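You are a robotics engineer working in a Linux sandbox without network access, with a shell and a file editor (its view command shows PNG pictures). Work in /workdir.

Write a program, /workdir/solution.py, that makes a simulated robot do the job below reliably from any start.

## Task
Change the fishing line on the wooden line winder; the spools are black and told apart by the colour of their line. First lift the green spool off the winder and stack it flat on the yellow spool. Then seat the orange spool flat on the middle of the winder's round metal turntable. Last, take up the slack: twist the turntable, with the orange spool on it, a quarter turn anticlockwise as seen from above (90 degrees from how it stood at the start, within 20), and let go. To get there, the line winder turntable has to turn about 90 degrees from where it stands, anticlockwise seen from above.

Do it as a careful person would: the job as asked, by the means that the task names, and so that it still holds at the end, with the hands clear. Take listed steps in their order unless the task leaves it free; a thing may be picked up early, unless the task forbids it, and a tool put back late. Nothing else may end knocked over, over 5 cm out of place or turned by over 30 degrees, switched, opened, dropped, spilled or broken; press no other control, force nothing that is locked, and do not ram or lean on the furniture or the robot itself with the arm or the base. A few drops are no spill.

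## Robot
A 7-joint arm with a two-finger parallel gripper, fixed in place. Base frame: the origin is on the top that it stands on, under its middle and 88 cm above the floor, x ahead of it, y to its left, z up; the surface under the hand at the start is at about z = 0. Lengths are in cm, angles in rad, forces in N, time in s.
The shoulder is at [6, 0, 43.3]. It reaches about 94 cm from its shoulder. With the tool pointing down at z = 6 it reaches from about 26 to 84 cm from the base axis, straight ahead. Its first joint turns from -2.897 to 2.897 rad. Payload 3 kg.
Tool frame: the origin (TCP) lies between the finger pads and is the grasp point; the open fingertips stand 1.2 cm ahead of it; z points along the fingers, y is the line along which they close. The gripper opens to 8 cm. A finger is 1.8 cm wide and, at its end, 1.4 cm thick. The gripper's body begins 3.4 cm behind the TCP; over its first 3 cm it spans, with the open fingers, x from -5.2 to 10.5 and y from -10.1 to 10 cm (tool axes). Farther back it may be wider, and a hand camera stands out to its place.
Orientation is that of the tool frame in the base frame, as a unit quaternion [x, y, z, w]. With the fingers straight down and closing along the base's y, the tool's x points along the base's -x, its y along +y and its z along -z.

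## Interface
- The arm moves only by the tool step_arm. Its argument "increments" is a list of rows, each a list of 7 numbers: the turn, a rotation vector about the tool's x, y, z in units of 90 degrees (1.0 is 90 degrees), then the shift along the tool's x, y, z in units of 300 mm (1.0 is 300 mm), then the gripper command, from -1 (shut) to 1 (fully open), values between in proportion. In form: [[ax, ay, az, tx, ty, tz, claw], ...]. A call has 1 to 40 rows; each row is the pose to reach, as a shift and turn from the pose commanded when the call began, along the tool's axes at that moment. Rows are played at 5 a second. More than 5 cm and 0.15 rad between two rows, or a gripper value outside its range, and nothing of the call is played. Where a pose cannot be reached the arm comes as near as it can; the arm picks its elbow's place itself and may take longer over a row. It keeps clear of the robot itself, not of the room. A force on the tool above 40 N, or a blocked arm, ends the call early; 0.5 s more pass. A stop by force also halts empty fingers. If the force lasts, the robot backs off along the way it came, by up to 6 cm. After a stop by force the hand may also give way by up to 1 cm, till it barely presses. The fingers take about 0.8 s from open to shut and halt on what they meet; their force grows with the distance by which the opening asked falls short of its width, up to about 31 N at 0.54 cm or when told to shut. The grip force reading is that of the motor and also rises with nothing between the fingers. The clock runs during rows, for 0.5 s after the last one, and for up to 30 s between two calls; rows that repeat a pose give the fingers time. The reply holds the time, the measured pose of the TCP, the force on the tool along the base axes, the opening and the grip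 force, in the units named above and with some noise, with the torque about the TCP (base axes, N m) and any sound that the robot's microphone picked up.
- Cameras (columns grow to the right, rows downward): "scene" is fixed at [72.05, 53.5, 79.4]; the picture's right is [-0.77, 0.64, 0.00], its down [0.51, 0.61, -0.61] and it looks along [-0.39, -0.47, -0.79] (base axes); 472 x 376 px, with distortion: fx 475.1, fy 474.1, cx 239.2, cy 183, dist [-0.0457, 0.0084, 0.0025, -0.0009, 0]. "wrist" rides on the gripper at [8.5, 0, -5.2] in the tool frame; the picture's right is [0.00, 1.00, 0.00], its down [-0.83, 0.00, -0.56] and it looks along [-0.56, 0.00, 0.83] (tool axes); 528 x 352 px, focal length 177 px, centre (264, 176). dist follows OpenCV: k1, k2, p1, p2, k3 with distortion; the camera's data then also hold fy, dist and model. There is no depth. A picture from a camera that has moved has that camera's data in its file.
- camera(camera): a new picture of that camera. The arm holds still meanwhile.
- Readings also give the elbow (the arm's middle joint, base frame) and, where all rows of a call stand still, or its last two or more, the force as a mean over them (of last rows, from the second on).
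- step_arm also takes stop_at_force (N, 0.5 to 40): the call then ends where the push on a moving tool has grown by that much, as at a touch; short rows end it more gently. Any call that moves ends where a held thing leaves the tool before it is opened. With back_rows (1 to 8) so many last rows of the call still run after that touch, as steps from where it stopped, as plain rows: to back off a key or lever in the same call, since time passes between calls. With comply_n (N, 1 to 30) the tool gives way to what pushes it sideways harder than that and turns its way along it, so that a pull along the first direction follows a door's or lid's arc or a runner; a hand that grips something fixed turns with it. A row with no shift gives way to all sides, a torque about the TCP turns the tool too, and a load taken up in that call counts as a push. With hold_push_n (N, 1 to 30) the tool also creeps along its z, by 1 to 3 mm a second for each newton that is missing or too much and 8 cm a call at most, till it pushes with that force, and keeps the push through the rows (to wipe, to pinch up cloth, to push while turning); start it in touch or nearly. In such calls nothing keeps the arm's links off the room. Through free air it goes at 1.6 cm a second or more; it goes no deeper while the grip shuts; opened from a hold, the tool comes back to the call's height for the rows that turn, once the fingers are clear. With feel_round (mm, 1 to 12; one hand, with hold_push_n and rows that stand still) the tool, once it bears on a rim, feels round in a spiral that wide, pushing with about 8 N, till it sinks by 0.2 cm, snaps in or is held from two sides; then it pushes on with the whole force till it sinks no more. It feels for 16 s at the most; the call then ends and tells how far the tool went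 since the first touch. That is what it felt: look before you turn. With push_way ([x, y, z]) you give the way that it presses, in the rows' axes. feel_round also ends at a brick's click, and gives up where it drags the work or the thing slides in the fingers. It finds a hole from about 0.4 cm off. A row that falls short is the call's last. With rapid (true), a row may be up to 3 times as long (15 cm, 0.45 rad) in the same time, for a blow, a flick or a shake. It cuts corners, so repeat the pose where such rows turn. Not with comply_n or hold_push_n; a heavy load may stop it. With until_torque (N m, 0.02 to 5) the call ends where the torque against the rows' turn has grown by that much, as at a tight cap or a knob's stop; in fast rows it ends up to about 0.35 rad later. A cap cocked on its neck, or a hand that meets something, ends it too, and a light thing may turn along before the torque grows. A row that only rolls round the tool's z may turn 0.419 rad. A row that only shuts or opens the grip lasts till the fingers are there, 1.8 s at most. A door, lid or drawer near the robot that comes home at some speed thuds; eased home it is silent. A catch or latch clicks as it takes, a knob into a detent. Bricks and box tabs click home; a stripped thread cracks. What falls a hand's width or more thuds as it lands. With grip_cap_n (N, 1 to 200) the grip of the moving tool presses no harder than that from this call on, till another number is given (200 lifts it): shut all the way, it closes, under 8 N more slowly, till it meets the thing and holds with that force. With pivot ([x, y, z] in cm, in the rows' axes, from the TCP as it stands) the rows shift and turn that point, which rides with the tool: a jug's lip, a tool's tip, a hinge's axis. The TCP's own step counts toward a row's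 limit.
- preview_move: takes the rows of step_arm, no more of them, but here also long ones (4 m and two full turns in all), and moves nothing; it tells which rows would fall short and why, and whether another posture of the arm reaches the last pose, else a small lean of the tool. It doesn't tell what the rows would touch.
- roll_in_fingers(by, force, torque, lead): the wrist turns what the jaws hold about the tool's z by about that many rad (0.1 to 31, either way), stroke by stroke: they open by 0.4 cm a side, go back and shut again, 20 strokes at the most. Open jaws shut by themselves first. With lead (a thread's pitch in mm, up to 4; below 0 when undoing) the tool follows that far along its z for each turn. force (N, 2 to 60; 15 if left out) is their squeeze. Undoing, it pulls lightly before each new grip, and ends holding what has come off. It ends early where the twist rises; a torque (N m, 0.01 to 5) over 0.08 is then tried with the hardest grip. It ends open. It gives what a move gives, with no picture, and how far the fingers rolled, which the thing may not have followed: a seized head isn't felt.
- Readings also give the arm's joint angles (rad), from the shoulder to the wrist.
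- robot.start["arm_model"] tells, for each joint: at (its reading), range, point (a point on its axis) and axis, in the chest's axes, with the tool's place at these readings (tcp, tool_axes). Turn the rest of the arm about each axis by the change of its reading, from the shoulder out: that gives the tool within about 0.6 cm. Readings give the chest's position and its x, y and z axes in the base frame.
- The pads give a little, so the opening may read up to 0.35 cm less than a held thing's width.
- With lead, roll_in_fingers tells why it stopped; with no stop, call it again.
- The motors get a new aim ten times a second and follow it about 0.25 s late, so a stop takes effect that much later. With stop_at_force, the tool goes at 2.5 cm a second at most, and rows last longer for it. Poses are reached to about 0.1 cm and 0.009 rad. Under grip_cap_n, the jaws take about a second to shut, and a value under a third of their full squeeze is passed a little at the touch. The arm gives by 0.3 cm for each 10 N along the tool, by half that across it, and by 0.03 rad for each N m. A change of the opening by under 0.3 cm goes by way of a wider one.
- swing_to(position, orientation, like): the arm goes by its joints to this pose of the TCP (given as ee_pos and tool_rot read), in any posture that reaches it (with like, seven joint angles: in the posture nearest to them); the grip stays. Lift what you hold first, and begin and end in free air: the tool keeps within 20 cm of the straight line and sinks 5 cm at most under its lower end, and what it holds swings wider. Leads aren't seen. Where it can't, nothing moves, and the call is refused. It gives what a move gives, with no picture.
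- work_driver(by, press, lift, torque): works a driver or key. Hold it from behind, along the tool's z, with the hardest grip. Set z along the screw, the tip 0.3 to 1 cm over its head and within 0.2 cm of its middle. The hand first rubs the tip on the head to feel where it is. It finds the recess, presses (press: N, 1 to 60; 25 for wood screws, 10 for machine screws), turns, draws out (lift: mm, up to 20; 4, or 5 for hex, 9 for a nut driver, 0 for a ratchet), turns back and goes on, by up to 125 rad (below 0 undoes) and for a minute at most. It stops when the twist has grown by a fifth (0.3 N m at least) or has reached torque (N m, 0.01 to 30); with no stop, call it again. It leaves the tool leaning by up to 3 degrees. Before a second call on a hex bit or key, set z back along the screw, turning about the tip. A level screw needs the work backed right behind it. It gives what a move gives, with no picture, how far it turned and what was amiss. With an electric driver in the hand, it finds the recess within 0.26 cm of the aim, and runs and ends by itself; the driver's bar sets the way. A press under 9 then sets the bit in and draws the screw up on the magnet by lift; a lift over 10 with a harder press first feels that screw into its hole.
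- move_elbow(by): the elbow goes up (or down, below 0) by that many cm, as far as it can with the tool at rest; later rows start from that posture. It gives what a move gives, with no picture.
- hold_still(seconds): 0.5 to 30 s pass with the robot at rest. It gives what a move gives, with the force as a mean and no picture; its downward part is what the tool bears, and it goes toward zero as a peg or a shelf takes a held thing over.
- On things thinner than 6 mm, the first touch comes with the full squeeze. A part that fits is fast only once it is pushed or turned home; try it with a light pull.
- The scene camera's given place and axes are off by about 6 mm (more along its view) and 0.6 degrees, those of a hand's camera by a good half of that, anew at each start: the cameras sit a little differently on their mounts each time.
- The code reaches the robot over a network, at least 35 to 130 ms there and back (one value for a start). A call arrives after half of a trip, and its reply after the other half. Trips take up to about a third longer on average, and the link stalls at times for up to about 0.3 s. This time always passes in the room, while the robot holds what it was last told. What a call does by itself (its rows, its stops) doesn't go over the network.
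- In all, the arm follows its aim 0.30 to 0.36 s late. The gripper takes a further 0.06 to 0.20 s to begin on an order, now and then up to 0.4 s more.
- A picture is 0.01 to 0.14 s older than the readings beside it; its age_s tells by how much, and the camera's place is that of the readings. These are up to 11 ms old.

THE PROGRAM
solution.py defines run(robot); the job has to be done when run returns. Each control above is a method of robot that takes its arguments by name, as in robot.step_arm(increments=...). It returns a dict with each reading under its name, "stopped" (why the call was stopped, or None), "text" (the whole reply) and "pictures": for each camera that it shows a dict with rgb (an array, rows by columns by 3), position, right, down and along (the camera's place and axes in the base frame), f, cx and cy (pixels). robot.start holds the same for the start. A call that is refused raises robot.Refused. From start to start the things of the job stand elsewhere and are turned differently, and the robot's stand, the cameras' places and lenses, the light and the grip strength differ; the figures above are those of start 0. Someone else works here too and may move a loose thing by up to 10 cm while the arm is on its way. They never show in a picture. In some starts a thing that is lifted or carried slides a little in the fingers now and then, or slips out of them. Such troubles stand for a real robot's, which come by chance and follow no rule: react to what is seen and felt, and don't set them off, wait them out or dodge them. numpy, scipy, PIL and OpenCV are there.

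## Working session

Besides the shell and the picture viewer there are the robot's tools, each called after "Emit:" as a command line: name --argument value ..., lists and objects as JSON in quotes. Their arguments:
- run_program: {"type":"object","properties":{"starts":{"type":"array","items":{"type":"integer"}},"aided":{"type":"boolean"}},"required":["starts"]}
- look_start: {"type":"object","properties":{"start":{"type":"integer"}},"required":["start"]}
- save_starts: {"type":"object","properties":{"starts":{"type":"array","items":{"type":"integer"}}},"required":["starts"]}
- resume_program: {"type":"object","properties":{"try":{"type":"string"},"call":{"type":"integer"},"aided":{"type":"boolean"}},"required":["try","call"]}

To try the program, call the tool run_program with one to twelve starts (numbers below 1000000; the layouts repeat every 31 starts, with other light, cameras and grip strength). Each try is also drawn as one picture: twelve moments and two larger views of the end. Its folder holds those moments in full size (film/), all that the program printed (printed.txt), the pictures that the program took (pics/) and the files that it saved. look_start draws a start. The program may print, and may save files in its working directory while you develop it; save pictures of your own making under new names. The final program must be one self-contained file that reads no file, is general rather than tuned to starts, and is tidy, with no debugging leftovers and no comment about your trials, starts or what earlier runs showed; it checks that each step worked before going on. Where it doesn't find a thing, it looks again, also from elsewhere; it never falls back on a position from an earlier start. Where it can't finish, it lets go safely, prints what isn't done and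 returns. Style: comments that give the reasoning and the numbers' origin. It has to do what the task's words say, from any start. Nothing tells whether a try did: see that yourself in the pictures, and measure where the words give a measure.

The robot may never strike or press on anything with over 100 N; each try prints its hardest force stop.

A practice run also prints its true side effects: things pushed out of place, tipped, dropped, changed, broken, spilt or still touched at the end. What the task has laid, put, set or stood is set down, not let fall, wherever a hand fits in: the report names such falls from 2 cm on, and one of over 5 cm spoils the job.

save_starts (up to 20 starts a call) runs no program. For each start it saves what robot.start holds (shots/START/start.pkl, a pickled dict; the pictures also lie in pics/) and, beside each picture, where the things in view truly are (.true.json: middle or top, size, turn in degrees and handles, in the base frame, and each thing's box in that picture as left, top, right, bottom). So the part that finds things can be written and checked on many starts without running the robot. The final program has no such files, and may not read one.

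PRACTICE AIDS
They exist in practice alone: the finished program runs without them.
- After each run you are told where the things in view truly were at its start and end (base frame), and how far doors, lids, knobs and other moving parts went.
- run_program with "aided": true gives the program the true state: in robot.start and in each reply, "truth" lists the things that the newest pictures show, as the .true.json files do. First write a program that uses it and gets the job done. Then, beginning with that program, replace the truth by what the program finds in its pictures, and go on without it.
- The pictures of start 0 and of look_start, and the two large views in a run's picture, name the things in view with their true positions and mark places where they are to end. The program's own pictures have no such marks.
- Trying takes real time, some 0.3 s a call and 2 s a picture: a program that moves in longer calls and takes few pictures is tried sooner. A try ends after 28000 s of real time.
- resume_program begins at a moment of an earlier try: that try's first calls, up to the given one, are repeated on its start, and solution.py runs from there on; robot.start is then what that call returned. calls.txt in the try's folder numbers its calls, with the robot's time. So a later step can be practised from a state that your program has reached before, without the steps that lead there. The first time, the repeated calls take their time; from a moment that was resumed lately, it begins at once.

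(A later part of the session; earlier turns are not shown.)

```bash
cd /workdir; sed -n 1,420p src/p3_job.py
```

```text
# ----------------------------------------------------------------------------------- the job

# Support (see fit_spool) needed to believe a spool where it was last seen, and anywhere else.
CONFIRMS, DISCOVERS = 0.15, 0.28
# A spool counts as centred within this; that near the middle it can only lie flat.
CENTRED = 0.5
QUARTER_TURN, TURN_TOLERANCE = np.pi / 2, np.radians(10)  # half of what the task allows


def raised(top):
    return top[2] > np.mean(LEVELS)


def hover(top, side):
    return pose(top + HOVER_BACK * heading(side), HOVER_Z, side)


def way_down(top, side):
    """From the close look to fingertips just above the spool, then straight down round it."""
    return [hover(top, side), pose(top, top[2] + 2.0, side), pose(top, top[2] - GRIP_DEPTH, side)]


class LineChange:
    def __init__(self, robot):
        self.robot = robot
        self.arm = Arm(robot)
        self.spools = {}      # colour -> place where it was last seen
        self.hints = []       # places of spools whose colour didn't show
        self.held = None      # colour of the spool in the fingers
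        self.fallen = None    # colour of a spool that has slipped and may not be lying flat
        self.bad_poses = []   # where the hand met something, or didn't see what it came for
        self.fixed = outline((-22.5, 14.5), (-13.5, 20.5), 10.0)  # the plate that the arm stands on
        self.seat = None      # middle of the turntable's dish
        self.along = None     # direction from there to the reel
        self.rim_phase = None
        self.turn = 0.0       # how far the turntable has turned
        self.turn_seen = False

    def local(self, points):
        """Points in the winder's frame; in_room is the way back."""
        return turned(points[..., :3] - at_height(self.seat, 0), -self.along)

    def in_room(self, points):
        return at_height(self.seat, 0) + turned(points, self.along)

    # Finding things

    def scene_hints(self, picture):
        """The three likeliest spools in a scene picture; good to about 2 cm, so only places to look at."""
        view, hints = View(picture), []
        for top in spool_candidates(view, SHOULDER, 80, 0.5):
            if all(apart(top, other) > 2 * SPOOL_R for other in hints):
                hints.append(top)
        return hints[:3]

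    def survey(self):
        """Looks all round from above the spools, for the winder and for what stands in the hand's way."""
        arm = self.arm
        scene = self.robot.start["pictures"]["scene"]
        self.hints = self.scene_hints(scene)
        eye, along = np.array(scene["position"]), np.array(scene["along"])
        places = ([np.mean(self.hints, 0)] if self.hints else []) + self.hints + [eye - along * eye[2] / along[2]]
        for place in places:
            height = max(arm.pose[2], OVER_REEL_Z)
            stand = in_the_open(pose(place, height, arm.pose[3]), height)
            routes = ([pose(arm.pose, height, arm.pose[3]), stand],
                      [*round_the_mast(), pose(stand, height, azimuth(stand) + np.pi)])
            route = next(filter(arm.reaches, routes), None)
            if route is None:
                continue
            arm.move(route)
            triples = [self.stereo_views(stand, azimuth(stand) + side) for side in np.radians((320, 250, 180, 110))]
            all_round = [views[0] for views in triples]
            place, angle, likeness = find_winder(all_round, stand, 40)
            if likeness > 0.6:  # the winder gives 0.7 to 1
                place, self.along = fit_board(all_round, place, angle)
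                self.seat = at_height(place, SEAT_Z)
                self.map_obstacles(np.vstack([stereo_points(views) for views in triples]))
                for view in all_round:
                    self.recognise(view)
                return
        raise Stuck("the winder was not found")

    def stereo_views(self, stand, side):
        """Three views 3 cm apart: enough to tell a can's distance to about 1 cm."""
        views = []
        for shift in (np.zeros(3), 3 * heading(side + np.pi / 2), 3 * heading(side + np.pi / 6)):
            self.arm.move([pose(stand[:3] + shift, OVER_REEL_Z, side)])
            views.append(self.arm.view())
        return views

    def map_obstacles(self, points):
        # Board, counter, reel and crank; then the wall and the cabinet behind the winder,
        # which are too plain for stereo.
        winder = np.vstack([outline(BOARD_XS, BOARD_YS, BOARD_Z), outline((7.3, 13.5), (-3.6, 1.6), 6.0),
                            outline((12.5, 25), (-5, 3), 20.0), outline((16, 22), (-11.5, -5), 20.0),
                            outline((-40, 40), (14, 15), 60.0), outline((38, 60), (-14, 14), 30.0)])
        # Of the stereo points, those well above a spool, off the winder and not alone are tall things.
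        local = self.local(points)
        on_winder = (np.abs(local[:, 0] - 12) < 20) & (np.abs(local[:, 1]) < 7)
        tall = points[(points[:, 2] > 4.5) & (points[:, 2] < OVER_REEL_Z) & ~on_winder]
        tall = tall[cKDTree(tall).query_ball_point(tall, 2.0, return_length=True) >= 4]
        tall[:, 2] = np.maximum(tall[:, 2], 12.0)  # the top may not have shown; a can is 11.5 high
        self.fixed = np.vstack([self.fixed, self.in_room(winder), np.unique(np.round(tall), axis=0)])

    def recognise(self, view, guesses=None):
        """Notes the spools that a wrist view shows, and returns their colours."""
        noted = {colour: top for colour, top in self.spools.items() if colour != self.held}
        if guesses is None:
            guesses = [*noted.values(), *spool_candidates(view, self.arm.pose, 30, 0.25)[:10]]
        fits = []
        for guess in guesses:
            top, support, measured = locate_spool(view, guess)
            # An empty place gives a likeness of 0.3 at most, and as much support.
            fits.append((spool_likeness(view, top) > 0.4 or support > 0.34, support, measured, top))
        found = {}
        for certain, support, measured, top in sorted(fits, key=lambda fit: fit[:2], reverse=True):
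            gaps = {name: np.linalg.norm(top - place) for name, place in noted.items()}
            colour = line_colour(view, top)
            if colour is None and certain:  # in deep shadow, a spool is known by its place
                colour = next((name for name, gap in gaps.items() if gap < 2), None)
            taken = any(np.linalg.norm(top - other) < 2 for other in found.values())
            if taken or not (measured or self.rests(top, colour)):
                continue
            known = gaps.get(colour, np.inf) < 2.5
            if colour is None:
                if certain and all(apart(top, hint) > SPOOL_R for hint in self.hints):
                    self.hints.insert(0, top)
            elif colour != self.held and colour not in found and support > (CONFIRMS if known else DISCOVERS):
                glimpse = known and np.linalg.norm(top - view.eye) > CLOSE  # can't better what is noted
                found[colour] = noted[colour] if glimpse else top
        # What was noted at those places before is no longer there.
        self.spools = {name: place for name, place in self.spools.items() if name == self.held
                       or all(np.linalg.norm(place - top) > 1.5 for top in found.values())} | found
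        return set(found)

    def rests(self, top, colour):
        """Whether a spool could lie flat there: not in the air, and not sunk into the winder's board."""
        x, y, _ = self.local(top)
        if BOARD_XS[0] < x < BOARD_XS[1] and BOARD_YS[0] < y < BOARD_YS[1]:
            return raised(top)
        return not raised(top) or any(apart(top, place) < 2.5 and not raised(place)
                                      for name, place in self.spools.items() if name not in (colour, self.held))

    def look(self):
        """Takes a wrist picture and notes the spools in it: held, lying about, or under another."""
        view = self.arm.view()
        if self.held:
            gripped = self.arm.pose[:3] + GRIP_DEPTH * UP
            top, support = fit_spool(view, gripped - 0.3 * UP, 1.2, 0.9)
            self.spools[self.held] = top if support > CONFIRMS else gripped
            view.hide_spool(self.spools[self.held])
        seen = self.recognise(view)
        for top in [self.spools[colour] for colour in seen]:
            if raised(top) and apart(top, self.seat) > RIM_R:
                view.hide_spool(top)
                seen |= self.recognise(view, [at_height(top, SPOOL_H)])
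        return seen & set(self.spools)

    def search(self, colour):
        """Looks for a spool where it was, at the places hinted at, then in widening rings."""
        tried = [self.spools.pop(colour)] if colour in self.spools else []
        if tried and self.visit(tried[0]) and colour in self.look():
            return
        middle = tried[0] if tried else self.in_room((0, -22, 0))
        self.hints = self.scene_hints(self.robot.camera(camera="scene")["pictures"]["scene"]) + self.hints
        rings = [*(middle + 10 * ring(6)), *(middle + 22 * ring(10))]
        for _ in range(24):
            taken = tried + [top for other, top in self.spools.items() if other != self.held]
            hints = [hint for hint in self.hints if all(apart(hint, other) > 4 for other in taken)]
            if not hints and not rings:
                break
            tried.append(min(hints, key=lambda hint: apart(hint, middle)) if hints else rings.pop(0))
            if self.visit(tried[-1]) and colour in self.look():
                return
        raise Stuck(f"the {colour} spool was not found")

    def visit(self, place, sides=None):
        """Brings a place into view from the side, if the hand can stand there freely."""
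        def standpoint(side):
            if self.held:  # beside the place, so that the held spool doesn't hide it
                return [pose(place + 7 * heading(side + np.pi / 2), CARRY_Z, side)]
            return [pose(place + 5 * heading(side), OVER_CANS_Z, side)]
        x, y, _ = self.local(place)
        if y > 8 or x > 36 or not 20 < apart(place, (0, 0)) < 80:  # behind the winder, or out of reach
            return False
        side = self.best_side(place, standpoint, 0.3, sides)
        try:
            if side is not None:
                self.travel(standpoint(side)[0])
        except Blocked:
            return False
        return side is not None

    def approach(self, colour, twist=0.0):
        """Hovers by a spool till a look finds it at rest where the look before did; returns its place.

        The side is chosen so that the hand can go down, and then turn by twist.
        """
        for _ in range(10):
            if colour not in self.spools:
                self.search(colour)
            top = self.spools[colour]

            def grasp(side):
                poses = way_down(top, side)
                return [*poses, *steps(poses[-1], [poses[-1] + (0, 0, 0, twist)], 1, 0.3)]
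            side = self.best_side(top, grasp)
            if side is not None:
                self.travel(hover(top, side))
            if side is None or colour not in self.look():
                self.bad_poses.append(self.arm.pose)
                self.search(colour)
            elif np.linalg.norm(self.spools[colour] - top) < 0.3:
                return self.spools[colour]
        raise Blocked(f"the {colour} spool could not be seen at rest")

    def views_of(self, place):
        """Views of a place from up to three sides, as far apart as there is room for."""
        if self.local(place)[1] > BOARD_YS[0] - 6:  # stand a little off, away from the reel and the wall
            place = place + 7 * heading(self.along - np.radians(135))
        views, used = [], []
        for spread in (1.4, 1.4, 1.4, 0.6, 0.6):
            sides = [side for side in azimuth(place) + SIDES[2:-2] if all(abs(side - old) > spread for old in used)]
            if len(views) < 3 and self.visit(place, sides):
                views.append(self.arm.view())
                used.append(self.arm.pose[3])
        return views

    def find_fallen(self):
        """Middle and axis of the fallen spool. On its edge it may have rolled some way."""
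        last = self.spools[self.fallen]
        others = [top for colour, top in self.spools.items() if colour != self.fallen]
        places = [last, *(last + 15 * ring(6)), *(last + 32 * ring(10))]
        for _ in range(20):
            if not places:
                break
            place = places.pop(0)
            views = self.views_of(place)
            found = len(views) > 1 and FallenSpoolFinder(views, self.fallen).find(place, others)
            if not found and any(self.fallen in self.recognise(view) for view in views):  # it lies flat
                found = self.spools[self.fallen] - SPOOL_H / 2 * UP, UP
            if found:
                self.spools[self.fallen] = found[0] + SPOOL_H / 2 * UP
                if apart(found[0], place) < 7:  # from farther the fit is too rough to grip by
                    return found
                places.insert(0, found[0])
        raise Stuck(f"the {self.fallen} spool slipped and was not found again")

    # Getting about

    def obstacles(self, goal):
        """All that is in the way but what lies at the goal. A carried spool is kept from over the others."""
        discs = [(top, SPOOL_R) for colour, top in self.spools.items() if colour != self.held]
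        if not self.held:  # the turntable spins so freely that one brush would undo the turn
            discs.append((self.seat + SPOOL_H * UP, RIM_R))
        margin = (1.1 if self.held else 0.0) * UP
        return np.vstack([self.fixed] + [top + margin + radius * ring(16) for top, radius in discs
                                         if apart(top, goal) > 4])

    def best_side(self, place, poses_at, limit=np.inf, sides=None):
        """The side whose poses are in reach and have most room, or None. Of equals, the least turning wins."""
        now, options = self.arm.pose, []
        for side in [now[3], *(azimuth(place) + SIDES)] if sides is None else sides:
            poses = np.array(poses_at(side))
            turns = poses[:, 3] - azimuth(place)
            crowded = crowding(self.obstacles(poses[-1]), poses, self.held).max()
            failed = sum(np.linalg.norm((poses - bad) * (1, 1, 1, 5), axis=1).min() < 2.5 for bad in self.bad_poses)
            if SIDES[0] - 0.1 < turns.min() and turns.max() < SIDES[-1] + 0.1 and crowded < limit:
                options.append((20 * crowded + 10 * failed + abs(side - now[3]), side, list(poses)))
        for _, side, poses in sorted(options, key=lambda option: option[0]):
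            detour = [in_the_open(now, now[2]), in_the_open(poses[0], poses[0][2])]
            if self.arm.reaches(poses) or self.arm.reaches(detour + poses):
                return side
        return None

    def workplace(self, spots):
        """A pose over one of these spots at which the hand has room to pitch both ways, or None."""
        obstacles = np.vstack([self.fixed] + [top + SPOOL_R * ring(16) for colour, top in self.spools.items()
                                              if colour != self.fallen])
        sides = sorted(SIDES[3:19:3], key=lambda side: abs(side - np.pi))  # best where the wrist alone pitches
        poses = np.array([pose(spot, SPOOL_H, azimuth(spot) + side) for spot in spots for side in sides])
        crowded = crowding(obstacles, poses, True, pitching=True)
        order = np.argsort(crowded + 0.005 * apart(poses, self.arm.pose), kind="stable")
        for low in poses[order[crowded[order] < 0.4]][:30]:
            way = [pose(low, CARRY_Z, low[3]), low]
            if all(self.arm.reaches(way, pitch) for pitch in (0, PITCH_UP, PITCH_DOWN)):
                return way[0]
        return None

    def travel(self, goal):
        """Moves to a pose; to or from the winder, by way of a stop in front of the turntable.

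        For a long move the arm swings its elbow ahead of time, which over the winder could bring
        the forearm against the shelf on the wall.
        """
        leaving, entering = self.over_winder(self.arm.pose), self.over_winder(goal)
        try:
            if leaving != entering:
                z, side = CARRY_Z if self.held else OVER_CANS_Z, (goal if entering else self.arm.pose)[3]
                spots = self.in_room(lattice((-1, -7, 5), (-14, -20, -26), (0,)))
                fronts = np.array([pose(spot, z, side) for spot in spots])
                self.go(fronts[np.maximum(crowding(self.obstacles(self.seat), fronts, self.held), 0.1).argmin()])
            self.go(goal)
        except Blocked:
            self.bad_poses.append(goal)
            raise

    def over_winder(self, place):
        return self.local(place)[1] > BOARD_YS[0] - 3

    def mind_elbow(self, goal):
        """Leans the elbow away from the wall, far enough to last till the hand is at the goal.

        The arm shares a turn among its joints, which takes the elbow 4.5 cm to the right for each
        rad anticlockwise. The forearm meets the shelf at a lean of 5 cm toward the wall over the
        turntable, and of 13 cm over the bench. A forearm that could not be unrolled comes round by
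        itself on the way out if the lean is wide.
        """
        away = -np.sign(np.cos(azimuth(self.seat) - self.along))  # +1 where the free side is the arm's left
        least = 12 if self.arm.joints[4] * away > np.pi / 2 else 3 if self.over_winder(goal) else -5
        needed = least + max(4.5 * (goal[3] - self.arm.pose[3]) * away, 0)
        if self.arm.lean() * away < needed:
            self.arm.lean_to((needed + 4) * away)

    def go(self, goal):
        """Takes the best of the straight way, the ways over the top and the ways round by one corner."""
        self.mind_elbow(goal)
        start, obstacles = self.arm.pose, self.obstacles(goal)
        middle = (start + goal) / 2
        routes = [[goal]]
        for z in (middle[2], OVER_CANS_Z, OVER_REEL_Z):
            routes.append([pose(start, z, start[3]), pose(goal, z, goal[3]), goal])
            routes.append([in_the_open(start, z), in_the_open(goal, z), goal])
        if np.linalg.norm((goal - start) * (1, 1, 1, 10)) > 3:
            routes += [[pose(corner, middle[2], side), goal] for corner in grid(middle[:3], 16, 4).reshape(-1, 3)
                       for side in (start[3], middle[3], goal[3]) if apart(corner, SHOULDER) > 30]
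        unavoidable = crowding(obstacles, np.array([start, goal]), self.held).max()
        options = []
        for route in routes:
            poses = steps(start, route, 2.0, 0.2)
            crowded = crowding(obstacles, poses, self.held)
            lengths = np.linalg.norm(np.diff(np.vstack([start, poses]), axis=0)[:, :2], axis=1)
            # Low down, an empty hand could meet something that the survey missed, so that way counts
            # double; high up, a spool that slips falls far, so that way is the last resort.
            risk = 30 * (poses[:, 2] > CARRY_Z + 1) if self.held else poses[:, 2] < OVER_CANS_Z - 0.5
            squeeze = np.maximum(crowded - 0.8 * unavoidable, 0).sum()
            if crowded.max() < max(0.6, unavoidable + 0.1):
                options.append((50 * squeeze + lengths @ (1 + risk) + len(poses), crowded.max(), route))
        for _, crowded, route in sorted(options, key=lambda option: option[0])[:30]:
            if self.arm.reaches(route):
                step = 2.0 if self.held else 3.5
                return self.feel_along(route, step) if crowded > 0.3 else self.arm.move(route, step)
        raise Blocked("there is no clear way")

    def feel_along(self, waypoints, step):
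        """A slow move through a tight place. At a touch it backs off and notes the aim as a bad one."""
        start = self.arm.pose
        if self.arm.move(waypoints, step, stop_at_force=5):
            self.bad_poses.append(waypoints[-1])
            planned = steps(start, waypoints, 0.5, 0.05)
            reached = np.linalg.norm((planned - self.arm.pose) * (1, 1, 1, 10), axis=1).argmin()
            self.arm.move([planned[max(reached - 5, 0)]], step)
            raise Blocked("the hand met something")

    # Handling

    def grasp(self, top):
        arm = self.arm
        self.feel_along(way_down(top, arm.pose[3])[1:], 1.0)
        arm.set_grip(SHUT)
        if not arm.holding:
            self.let_go()
            raise Blocked("the fingers did not close on the spool")

    def let_go(self):
        self.arm.set_grip(OPEN)
        self.held = None
        self.stand_up()

    def stand_up(self):
        self.arm.to_height(max(self.arm.pose[2], HOVER_Z), step=1.5)
        self.arm.pitch_to(0.0)

    def pick_up(self, colour, top):
        self.grasp(top)
        self.held = colour
        self.arm.to_height(CARRY_Z, step=1.0)

    def lower(self, place, z=1.5):
        """Goes down till it touches, or to z; at 1 cm/s, so that the arm's lag adds little to the 3 N."""
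        return self.arm.move([pose(place, z, self.arm.pose[3])], 0.2, stop_at_force=3)

    def put_on(self, below):
        """Sets the held spool down on the middle of the spool of that colour, or of the turntable for None."""
        arm, offset = self.arm, np.zeros(3)

        def resting_place():
            return (self.spools[below] if below else self.seat) + SPOOL_H * UP

        def in_sight():
            return below in self.look() | {None}
        for _ in range(7):
            if below and below not in self.spools:
                self.search(below)
            goal = resting_place()
            side = self.best_side(goal, lambda side: [pose(goal, z, side) for z in (CARRY_Z, goal[2] - GRIP_DEPTH)])
            if side is not None:
                self.travel(pose(goal - offset, CARRY_Z, side))
            if side is None or not in_sight():
                self.bad_poses.append(arm.pose)
                if below:
                    self.search(below)
                continue
            offset, goal = self.spools[self.held] - arm.pose[:3], resting_place()
            if apart(self.spools[self.held], goal) > CENTRED:
                continue
            arm.move([pose(goal - offset, CARRY_Z, side)])
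```

```bash
cd /workdir; sed -n 420,620p src/p3_job.py; cat src/dev_tail.py src/dev_drop.py tmp/mkdrop.py
```

```text
            arm.move([pose(goal - offset, CARRY_Z, side)])
            touched = self.lower(goal - offset, goal[2] - GRIP_DEPTH - 0.8)
            if touched and in_sight() and np.linalg.norm(self.spools[self.held] - resting_place()) < 1.5 * CENTRED:
                return self.let_go()
            arm.to_height(CARRY_Z, step=1.0)
        self.fallen = self.held  # it may sit askew in the fingers
        raise Blocked("the spool could not be brought onto its place")

    def retrieve(self):
        """Takes up the fallen spool. Unless it lies flat with its lettering up, that is to right it by a stage.

        Set down at under 69 degrees (its corner's angle) it tips flat by itself; from 69 to 111
        it comes to stand on its edge.
        """
        arm, pitch, work = self.arm, 0.0, None
        if not self.held:
            middle, axis = self.find_fallen()
            tilt = np.degrees(np.arccos(axis[2]))
            # The pads take one flange by the ends of its level diameter, and the palm clears its top.
            grip = middle + FLANGE_OFFSET * (-axis if tilt > 135 else axis) + 0.6 * np.hypot(*axis[:2]) * UP

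            def way(side):
                return [pose(grip, z, side) for z in (max(grip[2] + 5, HOVER_Z), grip[2])]
            work = self.workplace([grip]) if tilt > 170 else None
            square = [side for side in azimuth(grip) + SIDES if abs(axis @ heading(side + np.pi / 2)) < 0.1]
            side = self.best_side(grip, way, sides=square) if work is None else work[3]
            if side is None and tilt < 45:  # a poorer hold, but it may do to draw the spool clear
                side = self.best_side(grip, way)
            if side is None:
                raise Blocked("the fallen spool is out of reach")
            self.travel(way(side)[0])
            if work is not None:
                arm.pitch_to(PITCH_UP)
                pitch = PITCH_DOWN
            elif 45 < tilt < 135:
                pitch = PITCH_UP if axis @ heading(side) > 0 else PITCH_DOWN
            self.pick_up(self.fallen, grip + GRIP_DEPTH * UP)
            if tilt < 8:
                self.fallen = None
                return
        if work is None:
            work = self.workplace(self.in_room(lattice(range(-24, 21, 2), range(-14, -37, -2), (0,))))
            if work is None:
                raise Stuck("there is no room to right the fallen spool")
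            self.travel(work)
        arm.pitch_to(pitch)
        self.lower(work)
        self.spools[self.fallen] = at_height(arm.pose, SPOOL_H)
        self.let_go()

    def rim(self, colour, near, slack):
        """fit_rim in a new view, with the spool of that colour on the turntable."""
        view = self.arm.view()
        view.hide_spool(self.spools[colour])
        return fit_rim(view, near, slack)

    # The steps. Each returns True once it has seen that it is done; otherwise it acts and is called again.

    def measure_turntable(self):
        """Calibrates the camera on the green spool, then finds the rim's middle and how it is turned."""
        arm, sightings = self.arm, []
        arm.camera_shift = np.zeros(3)
        top = self.spools.setdefault("green", self.seat + SPOOL_H * UP)
        top = at_height(top, LEVELS[1] if raised(top) else LEVELS[0])
        for side in self.along - np.radians((120, 75, 30)):  # the camera over the free bench, the hand off the reel
            self.travel(hover(top - 2.5 * heading(self.along), unwound(side, top)))
            sightings.append((arm.tool, *fit_spool(arm.view(), top, 2.4, 2.1)))
        shift, misfit = mount_shift([sighting[:2] for sighting in sightings], top[2])
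        if misfit > 0.3 or np.linalg.norm(shift) > 2.5 or min(support for _, _, support in sightings) < CONFIRMS:
            self.search("green")  # it was moved meanwhile, or a fit went wrong
            return False
        arm.camera_shift = shift
        self.spools["green"] = np.mean([place + tool.apply(shift) for tool, place, _ in sightings], 0)
        near = self.spools["green"] if apart(top, self.seat) < RIM_R else self.seat
        # From nearly straight above, the dish's wall doesn't show under the rim and shift its outline.
        side = unwound(self.along - np.pi / 2, near)
        self.travel(pose(near - 4.5 * heading(side), 13.0, side))
        centres, supports = self.rim("green", near, 1.8)
        if supports.max() < 0.2:  # the rim gives 0.35 to 0.55
            return False
        self.seat, self.rim_phase = at_height(centres[supports.argmax()], SEAT_Z), RIM_PHASES[supports.argmax()]
        for colour in ("yellow", "orange"):
            if colour not in self.spools:
                self.search(colour)
        return True

    def stack_green(self):
        if not self.held:
            top = self.approach("green")
            yellow = self.spools.get("yellow")
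            if yellow is not None and np.linalg.norm(top - SPOOL_H * UP - yellow) < CENTRED:
                return True
            self.pick_up("green", top)
        self.put_on("yellow")
        return False

    def seat_orange(self):
        if not self.held:
            top = self.approach("orange")
            if np.linalg.norm(top - SPOOL_H * UP - self.seat) < CENTRED:
                return True
            self.pick_up("orange", top)
        self.put_on(None)
        return False

    def twist(self):
        """The turntable is wider than the gripper opens, so it is turned by the spool, pressed down on it."""
        arm, before, wanted = self.arm, self.turn, QUARTER_TURN - self.turn
        if not self.seat_orange():
            self.turn_seen = False  # setting the spool anew may have nudged the turntable
            return False
        if self.turn_seen and abs(wanted) < TURN_TOLERANCE:
            return True
        top = self.approach("orange", wanted)
        self.mind_elbow(arm.pose + (0, 0, 0, wanted))
        self.grasp(top)
        first_side, record = arm.pose[3], []
        ahead = (top - arm.pose[:3]) @ heading(first_side)  # the fingers centre the spool only between them
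        try:
            while True:
                angle = arm.pose[3] - first_side
                record.append((angle, self.rim("orange", self.seat, 0.4)[1]))
                self.turn = self.turn_shown(before, record)
                # The rim looks the same every 30 degrees, so it is watched at least every 15.
                stroke = np.clip(QUARTER_TURN - self.turn, -RIM_PITCH / 2, RIM_PITCH / 2)
                if abs(stroke) < 0.07 or abs(angle + stroke) > abs(wanted) + 0.2 or len(record) > 8:
                    break
                side = arm.pose[3] + stroke
                arm.move([pose(self.seat - ahead * heading(side), arm.pose[2], side)], turn=0.06, hold_push_n=8)
        finally:
            arm.to_height(arm.pose[2] + 0.3)  # the arm has given that much under the push
            self.let_go()
        record.append((angle, self.rim("orange", self.seat, 0.4)[1]))
        self.turn, self.turn_seen = self.turn_shown(before, record), True
        return False

    def turn_shown(self, before, record):
        """The turntable's turn that best explains the rim's looks, each noted as (hand's turn, supports).

        It may have begun a little off what was thought, and have lagged behind the hand or,
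        where the spool sits off its middle, run ahead.
        """
        begun, share = np.meshgrid(before + np.radians(np.arange(-14, 15)), np.linspace(0, 1.2, 61))
        support = np.mean([np.interp(self.rim_phase + begun + share * angle, RIM_PHASES, supports, period=RIM_PITCH)
                           for angle, supports in record], 0)
        # Where the pictures leave it open, the plainest account wins: it followed the hand.
        best = (support - 0.02 * np.abs(1 - share) - 0.05 * np.abs(begun - before)).argmax()
        return (begun + share * record[-1][0]).flat[best]

    # The whole

    def persist(self, step):
        for _ in range(25):
            try:
                if self.arm.pitch:  # the last try broke off half way
                    self.stand_up()
                if self.fallen:
                    self.retrieve()
                elif step():
                    return
            except Slipped:
                if self.held:
                    self.fallen, self.spools[self.held] = self.held, at_height(self.arm.pose, SPOOL_H)
                self.let_go()
            except Blocked as reason:
                print(f"Trying again: {reason}.")
        raise Stuck("it did not work in 25 tries")

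    def leave(self):
        """Sets down whatever is still held, and takes the hand well clear."""
        if self.held:
            self.lower(self.arm.pose)
            self.let_go()
        if self.seat is not None:  # without the winder found, the hand has not come down
            self.travel(in_the_open(self.arm.pose, OVER_REEL_Z))


def run(robot):
    job = LineChange(robot)
    to_do = [("find the winder's turntable", job.measure_turntable),
             ("stack the green spool on the yellow one", job.stack_green),
             ("seat the orange spool on the turntable", job.seat_orange),
             ("turn the turntable a quarter turn", job.twist),
             ("check that the stack still stands", job.stack_green)]
    try:
        job.survey()
        while to_do:
            job.persist(to_do[0][1])
            to_do.pop(0)
        print(f"Done; the turntable has turned {np.degrees(job.turn):.0f} degrees.")
    except (Stuck, Blocked, robot.Refused) as reason:
        print(f"Stopped: {reason}. Not done: " + "; ".join(name for name, _ in to_do) + ".")
    try:
        job.leave()
    except (Slipped, Blocked, robot.Refused):
        job.arm.set_grip(OPEN)
        print("The hand could not be taken clear.")


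# ---- development logging (not part of the final program)
import pickle as _pickle, time as _time, traceback as _tb
_LOG = []; _T = []
def _wrap(cls, name, show):
    f = getattr(cls, name)
    def g(self, *a, **k):
        try:
            r = f(self, *a, **k)
        except Exception as e:
            _T.append('%s %s raised %r' % (name, [np.round(x, 1).tolist() if isinstance(x, (np.ndarray, list)) else x for x in a if not callable(x)], e)); raise
        s = show(self, r, *a, **k)
        if s: _T.append(name + ' ' + s)
        return r
    setattr(cls, name, g)
def _p(p): return '(%.1f %.1f %.1f %d)' % (p[0], p[1], p[2], np.degrees(p[3]))
class _Spy:
    def __init__(s, r): s.r = r; s.start = r.start; s.Refused = r.Refused; s.n = 0; s.pv = 0; s.job = None; s.reply = r.start
    def _do(s, name, k):
        s.n += 1; s.reply = getattr(s.r, name)(**k)
        for line in s.reply['text'].split('\n'):
            if 'lean' in line or 'thud' in line or 'sound' in line: print('#%d' % s.n, line); _T.append('NOTE ' + line)
        return s.reply
    def step_arm(s, **k): return s._do('step_arm', k)
    def swing_to(s, **k): return s._do('swing_to', k)
    def move_elbow(s, **k): e = s.reply['elbow']; r = s._do('move_elbow', k); _T.append('elbow %s -> %s' % (e, r['elbow'])); return r
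    def preview_move(s, **k): s.n += 1; s.pv += 1; r = s.r.preview_move(**k); s.text = r['text']; return r
    def camera(s, camera):
        s.n += 1; r = s.r.camera(camera=camera); j = s.job
        _LOG.append(dict(n=s.n, cam=camera, pic=r['pictures'][camera], truth=r.get('truth'), p=j.arm.pose[:3].copy(), side=j.arm.pose[3], q=j.arm.tool.as_quat(), w=j.arm.width,
                         held=j.held, shift=j.arm.camera_shift.copy(), spools=dict(j.spools), seat=j.seat, tag=_tb.extract_stack()[-3].name + '/' + _tb.extract_stack()[-5].name))
        return r
_init = LineChange.__init__
def _i(self, robot): _init(self, robot); robot.job = self
LineChange.__init__ = _i
def _w(arm):
    j = arm.robot.job
    return 0 if j.seat is None else turned(np.array(arm.robot.reply['elbow']) - j.seat, -j.along)[1]
def _err(job, c):
    tr = [np.array(t['centre']) + (0, 0, 1.2) for t in (_LOG[-1]['truth'] or []) if t['name'] == 'line spool']
    if not tr: return ''
    return ' e' + str(np.round(job.spools[c] - min(tr, key=lambda t: np.linalg.norm(t - job.spools[c])), 2))
_wrap(Arm, 'move', lambda s, r, w, *a, **k: '#%d t%.0f %s -> %s w%.2f F%s L%.0f W%.0f j5 %.1f j7 %.1f %s' % (s.robot.n, s.robot.reply['time_s'], ' '.join(_p(x) for x in w), _p(s.pose), s.width, np.round(s.robot.reply['ft_force']).astype(int), s.lean(), _w(s), s.robot.reply['joint angles'][4], s.robot.reply['joint angles'][6], ('TOUCH ' if r else '') + ' '.join(k) + (' P%.2f' % s.pitch if s.pitch else '')))
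_wrap(Arm, 'reaches', lambda s, r, w, *a: None if r else 'NO ' + _p(w[-1]) + ' ' + s.robot.text[:110].replace('\n', ' '))
_wrap(Arm, 'lean_to', lambda s, r, w, **k: '%.1f -> %.1f W%.0f j5 %.1f %s %s' % (w, s.lean(), _w(s), s.joints[4], _p(s.pose), 'UNROLL' if k else ''))
_wrap(Arm, 'set_grip', lambda s, r, g: '%d w%.2f' % (g, s.width))
_wrap(LineChange, 'look', lambda s, r: '#%d ' % s.robot.n + ' '.join('%s%s%s' % (c, np.round(s.spools[c], 2), _err(s, c)) for c in sorted(r) + ([s.held] if s.held else [])))
_wrap(LineChange, 'survey', lambda s, r: 'seat %s along %.0f %s' % (np.round(s.seat, 1), np.degrees(s.along), {c: np.round(t, 1).tolist() for c, t in s.spools.items()}))
_wrap(LineChange, 'search', lambda s, r, c: c)
_wrap(LineChange, 'turn_shown', lambda s, r, b, rec: 'hand %.0f est %.0f peak %.0f contrast %.2f' % (np.degrees(rec[-1][0]), np.degrees(r), (np.degrees(RIM_PHASES[rec[-1][1].argmax()] - s.rim_phase - rec[-1][0] - b) + 15) % 30 - 15, np.ptp(rec[-1][1])))
_wrap(LineChange, 'measure_turntable', lambda s, r: '%s seat %s phase %s shift %s' % (r, np.round(s.seat, 2), s.rim_phase and round(np.degrees(s.rim_phase)), np.round(s.arm.camera_shift, 2)))
_wrap(LineChange, 'find_fallen', lambda s, r: '#%d %s tilt %.0f dir %.0f truth %s' % (s.robot.n, np.round(r[0], 2), np.degrees(np.arccos(r[1][2])), np.degrees(np.arctan2(r[1][1], r[1][0])), [(t['centre'], t['tilt']) for t in _LOG[-1]['truth'] or [] if t['name'] == 'line spool' and apart(t['centre'], r[0]) < 6]))
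_wrap(LineChange, 'workplace', lambda s, r, sp: 'None' if r is None else _p(r))
_wrap(LineChange, 'retrieve', lambda s, r: str(s.fallen))
for _n in ('stack_green', 'seat_orange', 'twist'): _wrap(LineChange, _n, lambda s, r: str(r))
_run = run
def run(robot):
    spy = _Spy(robot); t0 = _time.time()
    try:
        _run(spy)
    finally:
        open('trace.txt', 'w').write('\n'.join(_T) + '\n')
        _pickle.dump(dict(log=_LOG, fixed=spy.job.fixed), open('log.pkl', 'wb'))
        print('calls', spy.n, 'previews', spy.pv, 'pics', len(_LOG), 'sim %.0f' % spy.reply['time_s'], 'real %.0f' % (_time.time() - t0), 'slips', sum(t.startswith('move') and 'Slipped' in t for t in _T), 'searches', sum(t.startswith('search') for t in _T))

# ---- development: staged drops
_SCEN = __SCEN__
_put_on = LineChange.put_on
def _staged(self, below):
    key = tuple(np.round(self.robot.start['ee_pos'], 2).tolist()); todo = _SCEN.get(key)
    if todo and todo[0][0] == self.held:
        arm = self.arm; sc = todo[0]
        if sc[1] == 'seat':
            self.travel(pose(self.seat, CARRY_Z, self.best_side(self.seat, lambda s: [pose(self.seat, CARRY_Z, s)])))
            place = self.in_room(np.array([*sc[2], 0.0]))
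        else:
            y = self.spools['yellow']
            self.travel(pose(y, CARRY_Z, self.best_side(y, lambda s: [pose(y, CARRY_Z, s)])))
            self.look(); place = self.spools['yellow'] + turned(np.array([*sc[2], 0.0]), self.along)
        arm.move([pose(place, CARRY_Z, arm.pose[3])])
        todo.pop(0); arm.set_grip(OPEN); arm.to_height(9.0)
        r = self.robot.r.camera(camera='wrist'); self.robot.n += 1
        print('DROP', sc, [t['tilt'] for t in r['truth'] if t['name'] == 'line spool']); _T.append('DROP')
        arm.set_grip(SHUT)
        raise Slipped
    return _put_on(self, below)
LineChange.put_on = _staged
import pickle,sys,numpy as np
S=eval(sys.argv[1]); D={}
for n,sc in S.items():
    D[tuple(np.round(pickle.load(open(f'/workdir/shots/{n}/start.pkl','rb'))['ee_pos'],2).tolist())]=sc
assert len(D)==len(S)
open('/workdir/solution.py','a').write(open('/workdir/src/dev_drop.py').read().replace('__SCEN__',repr(D)))
```

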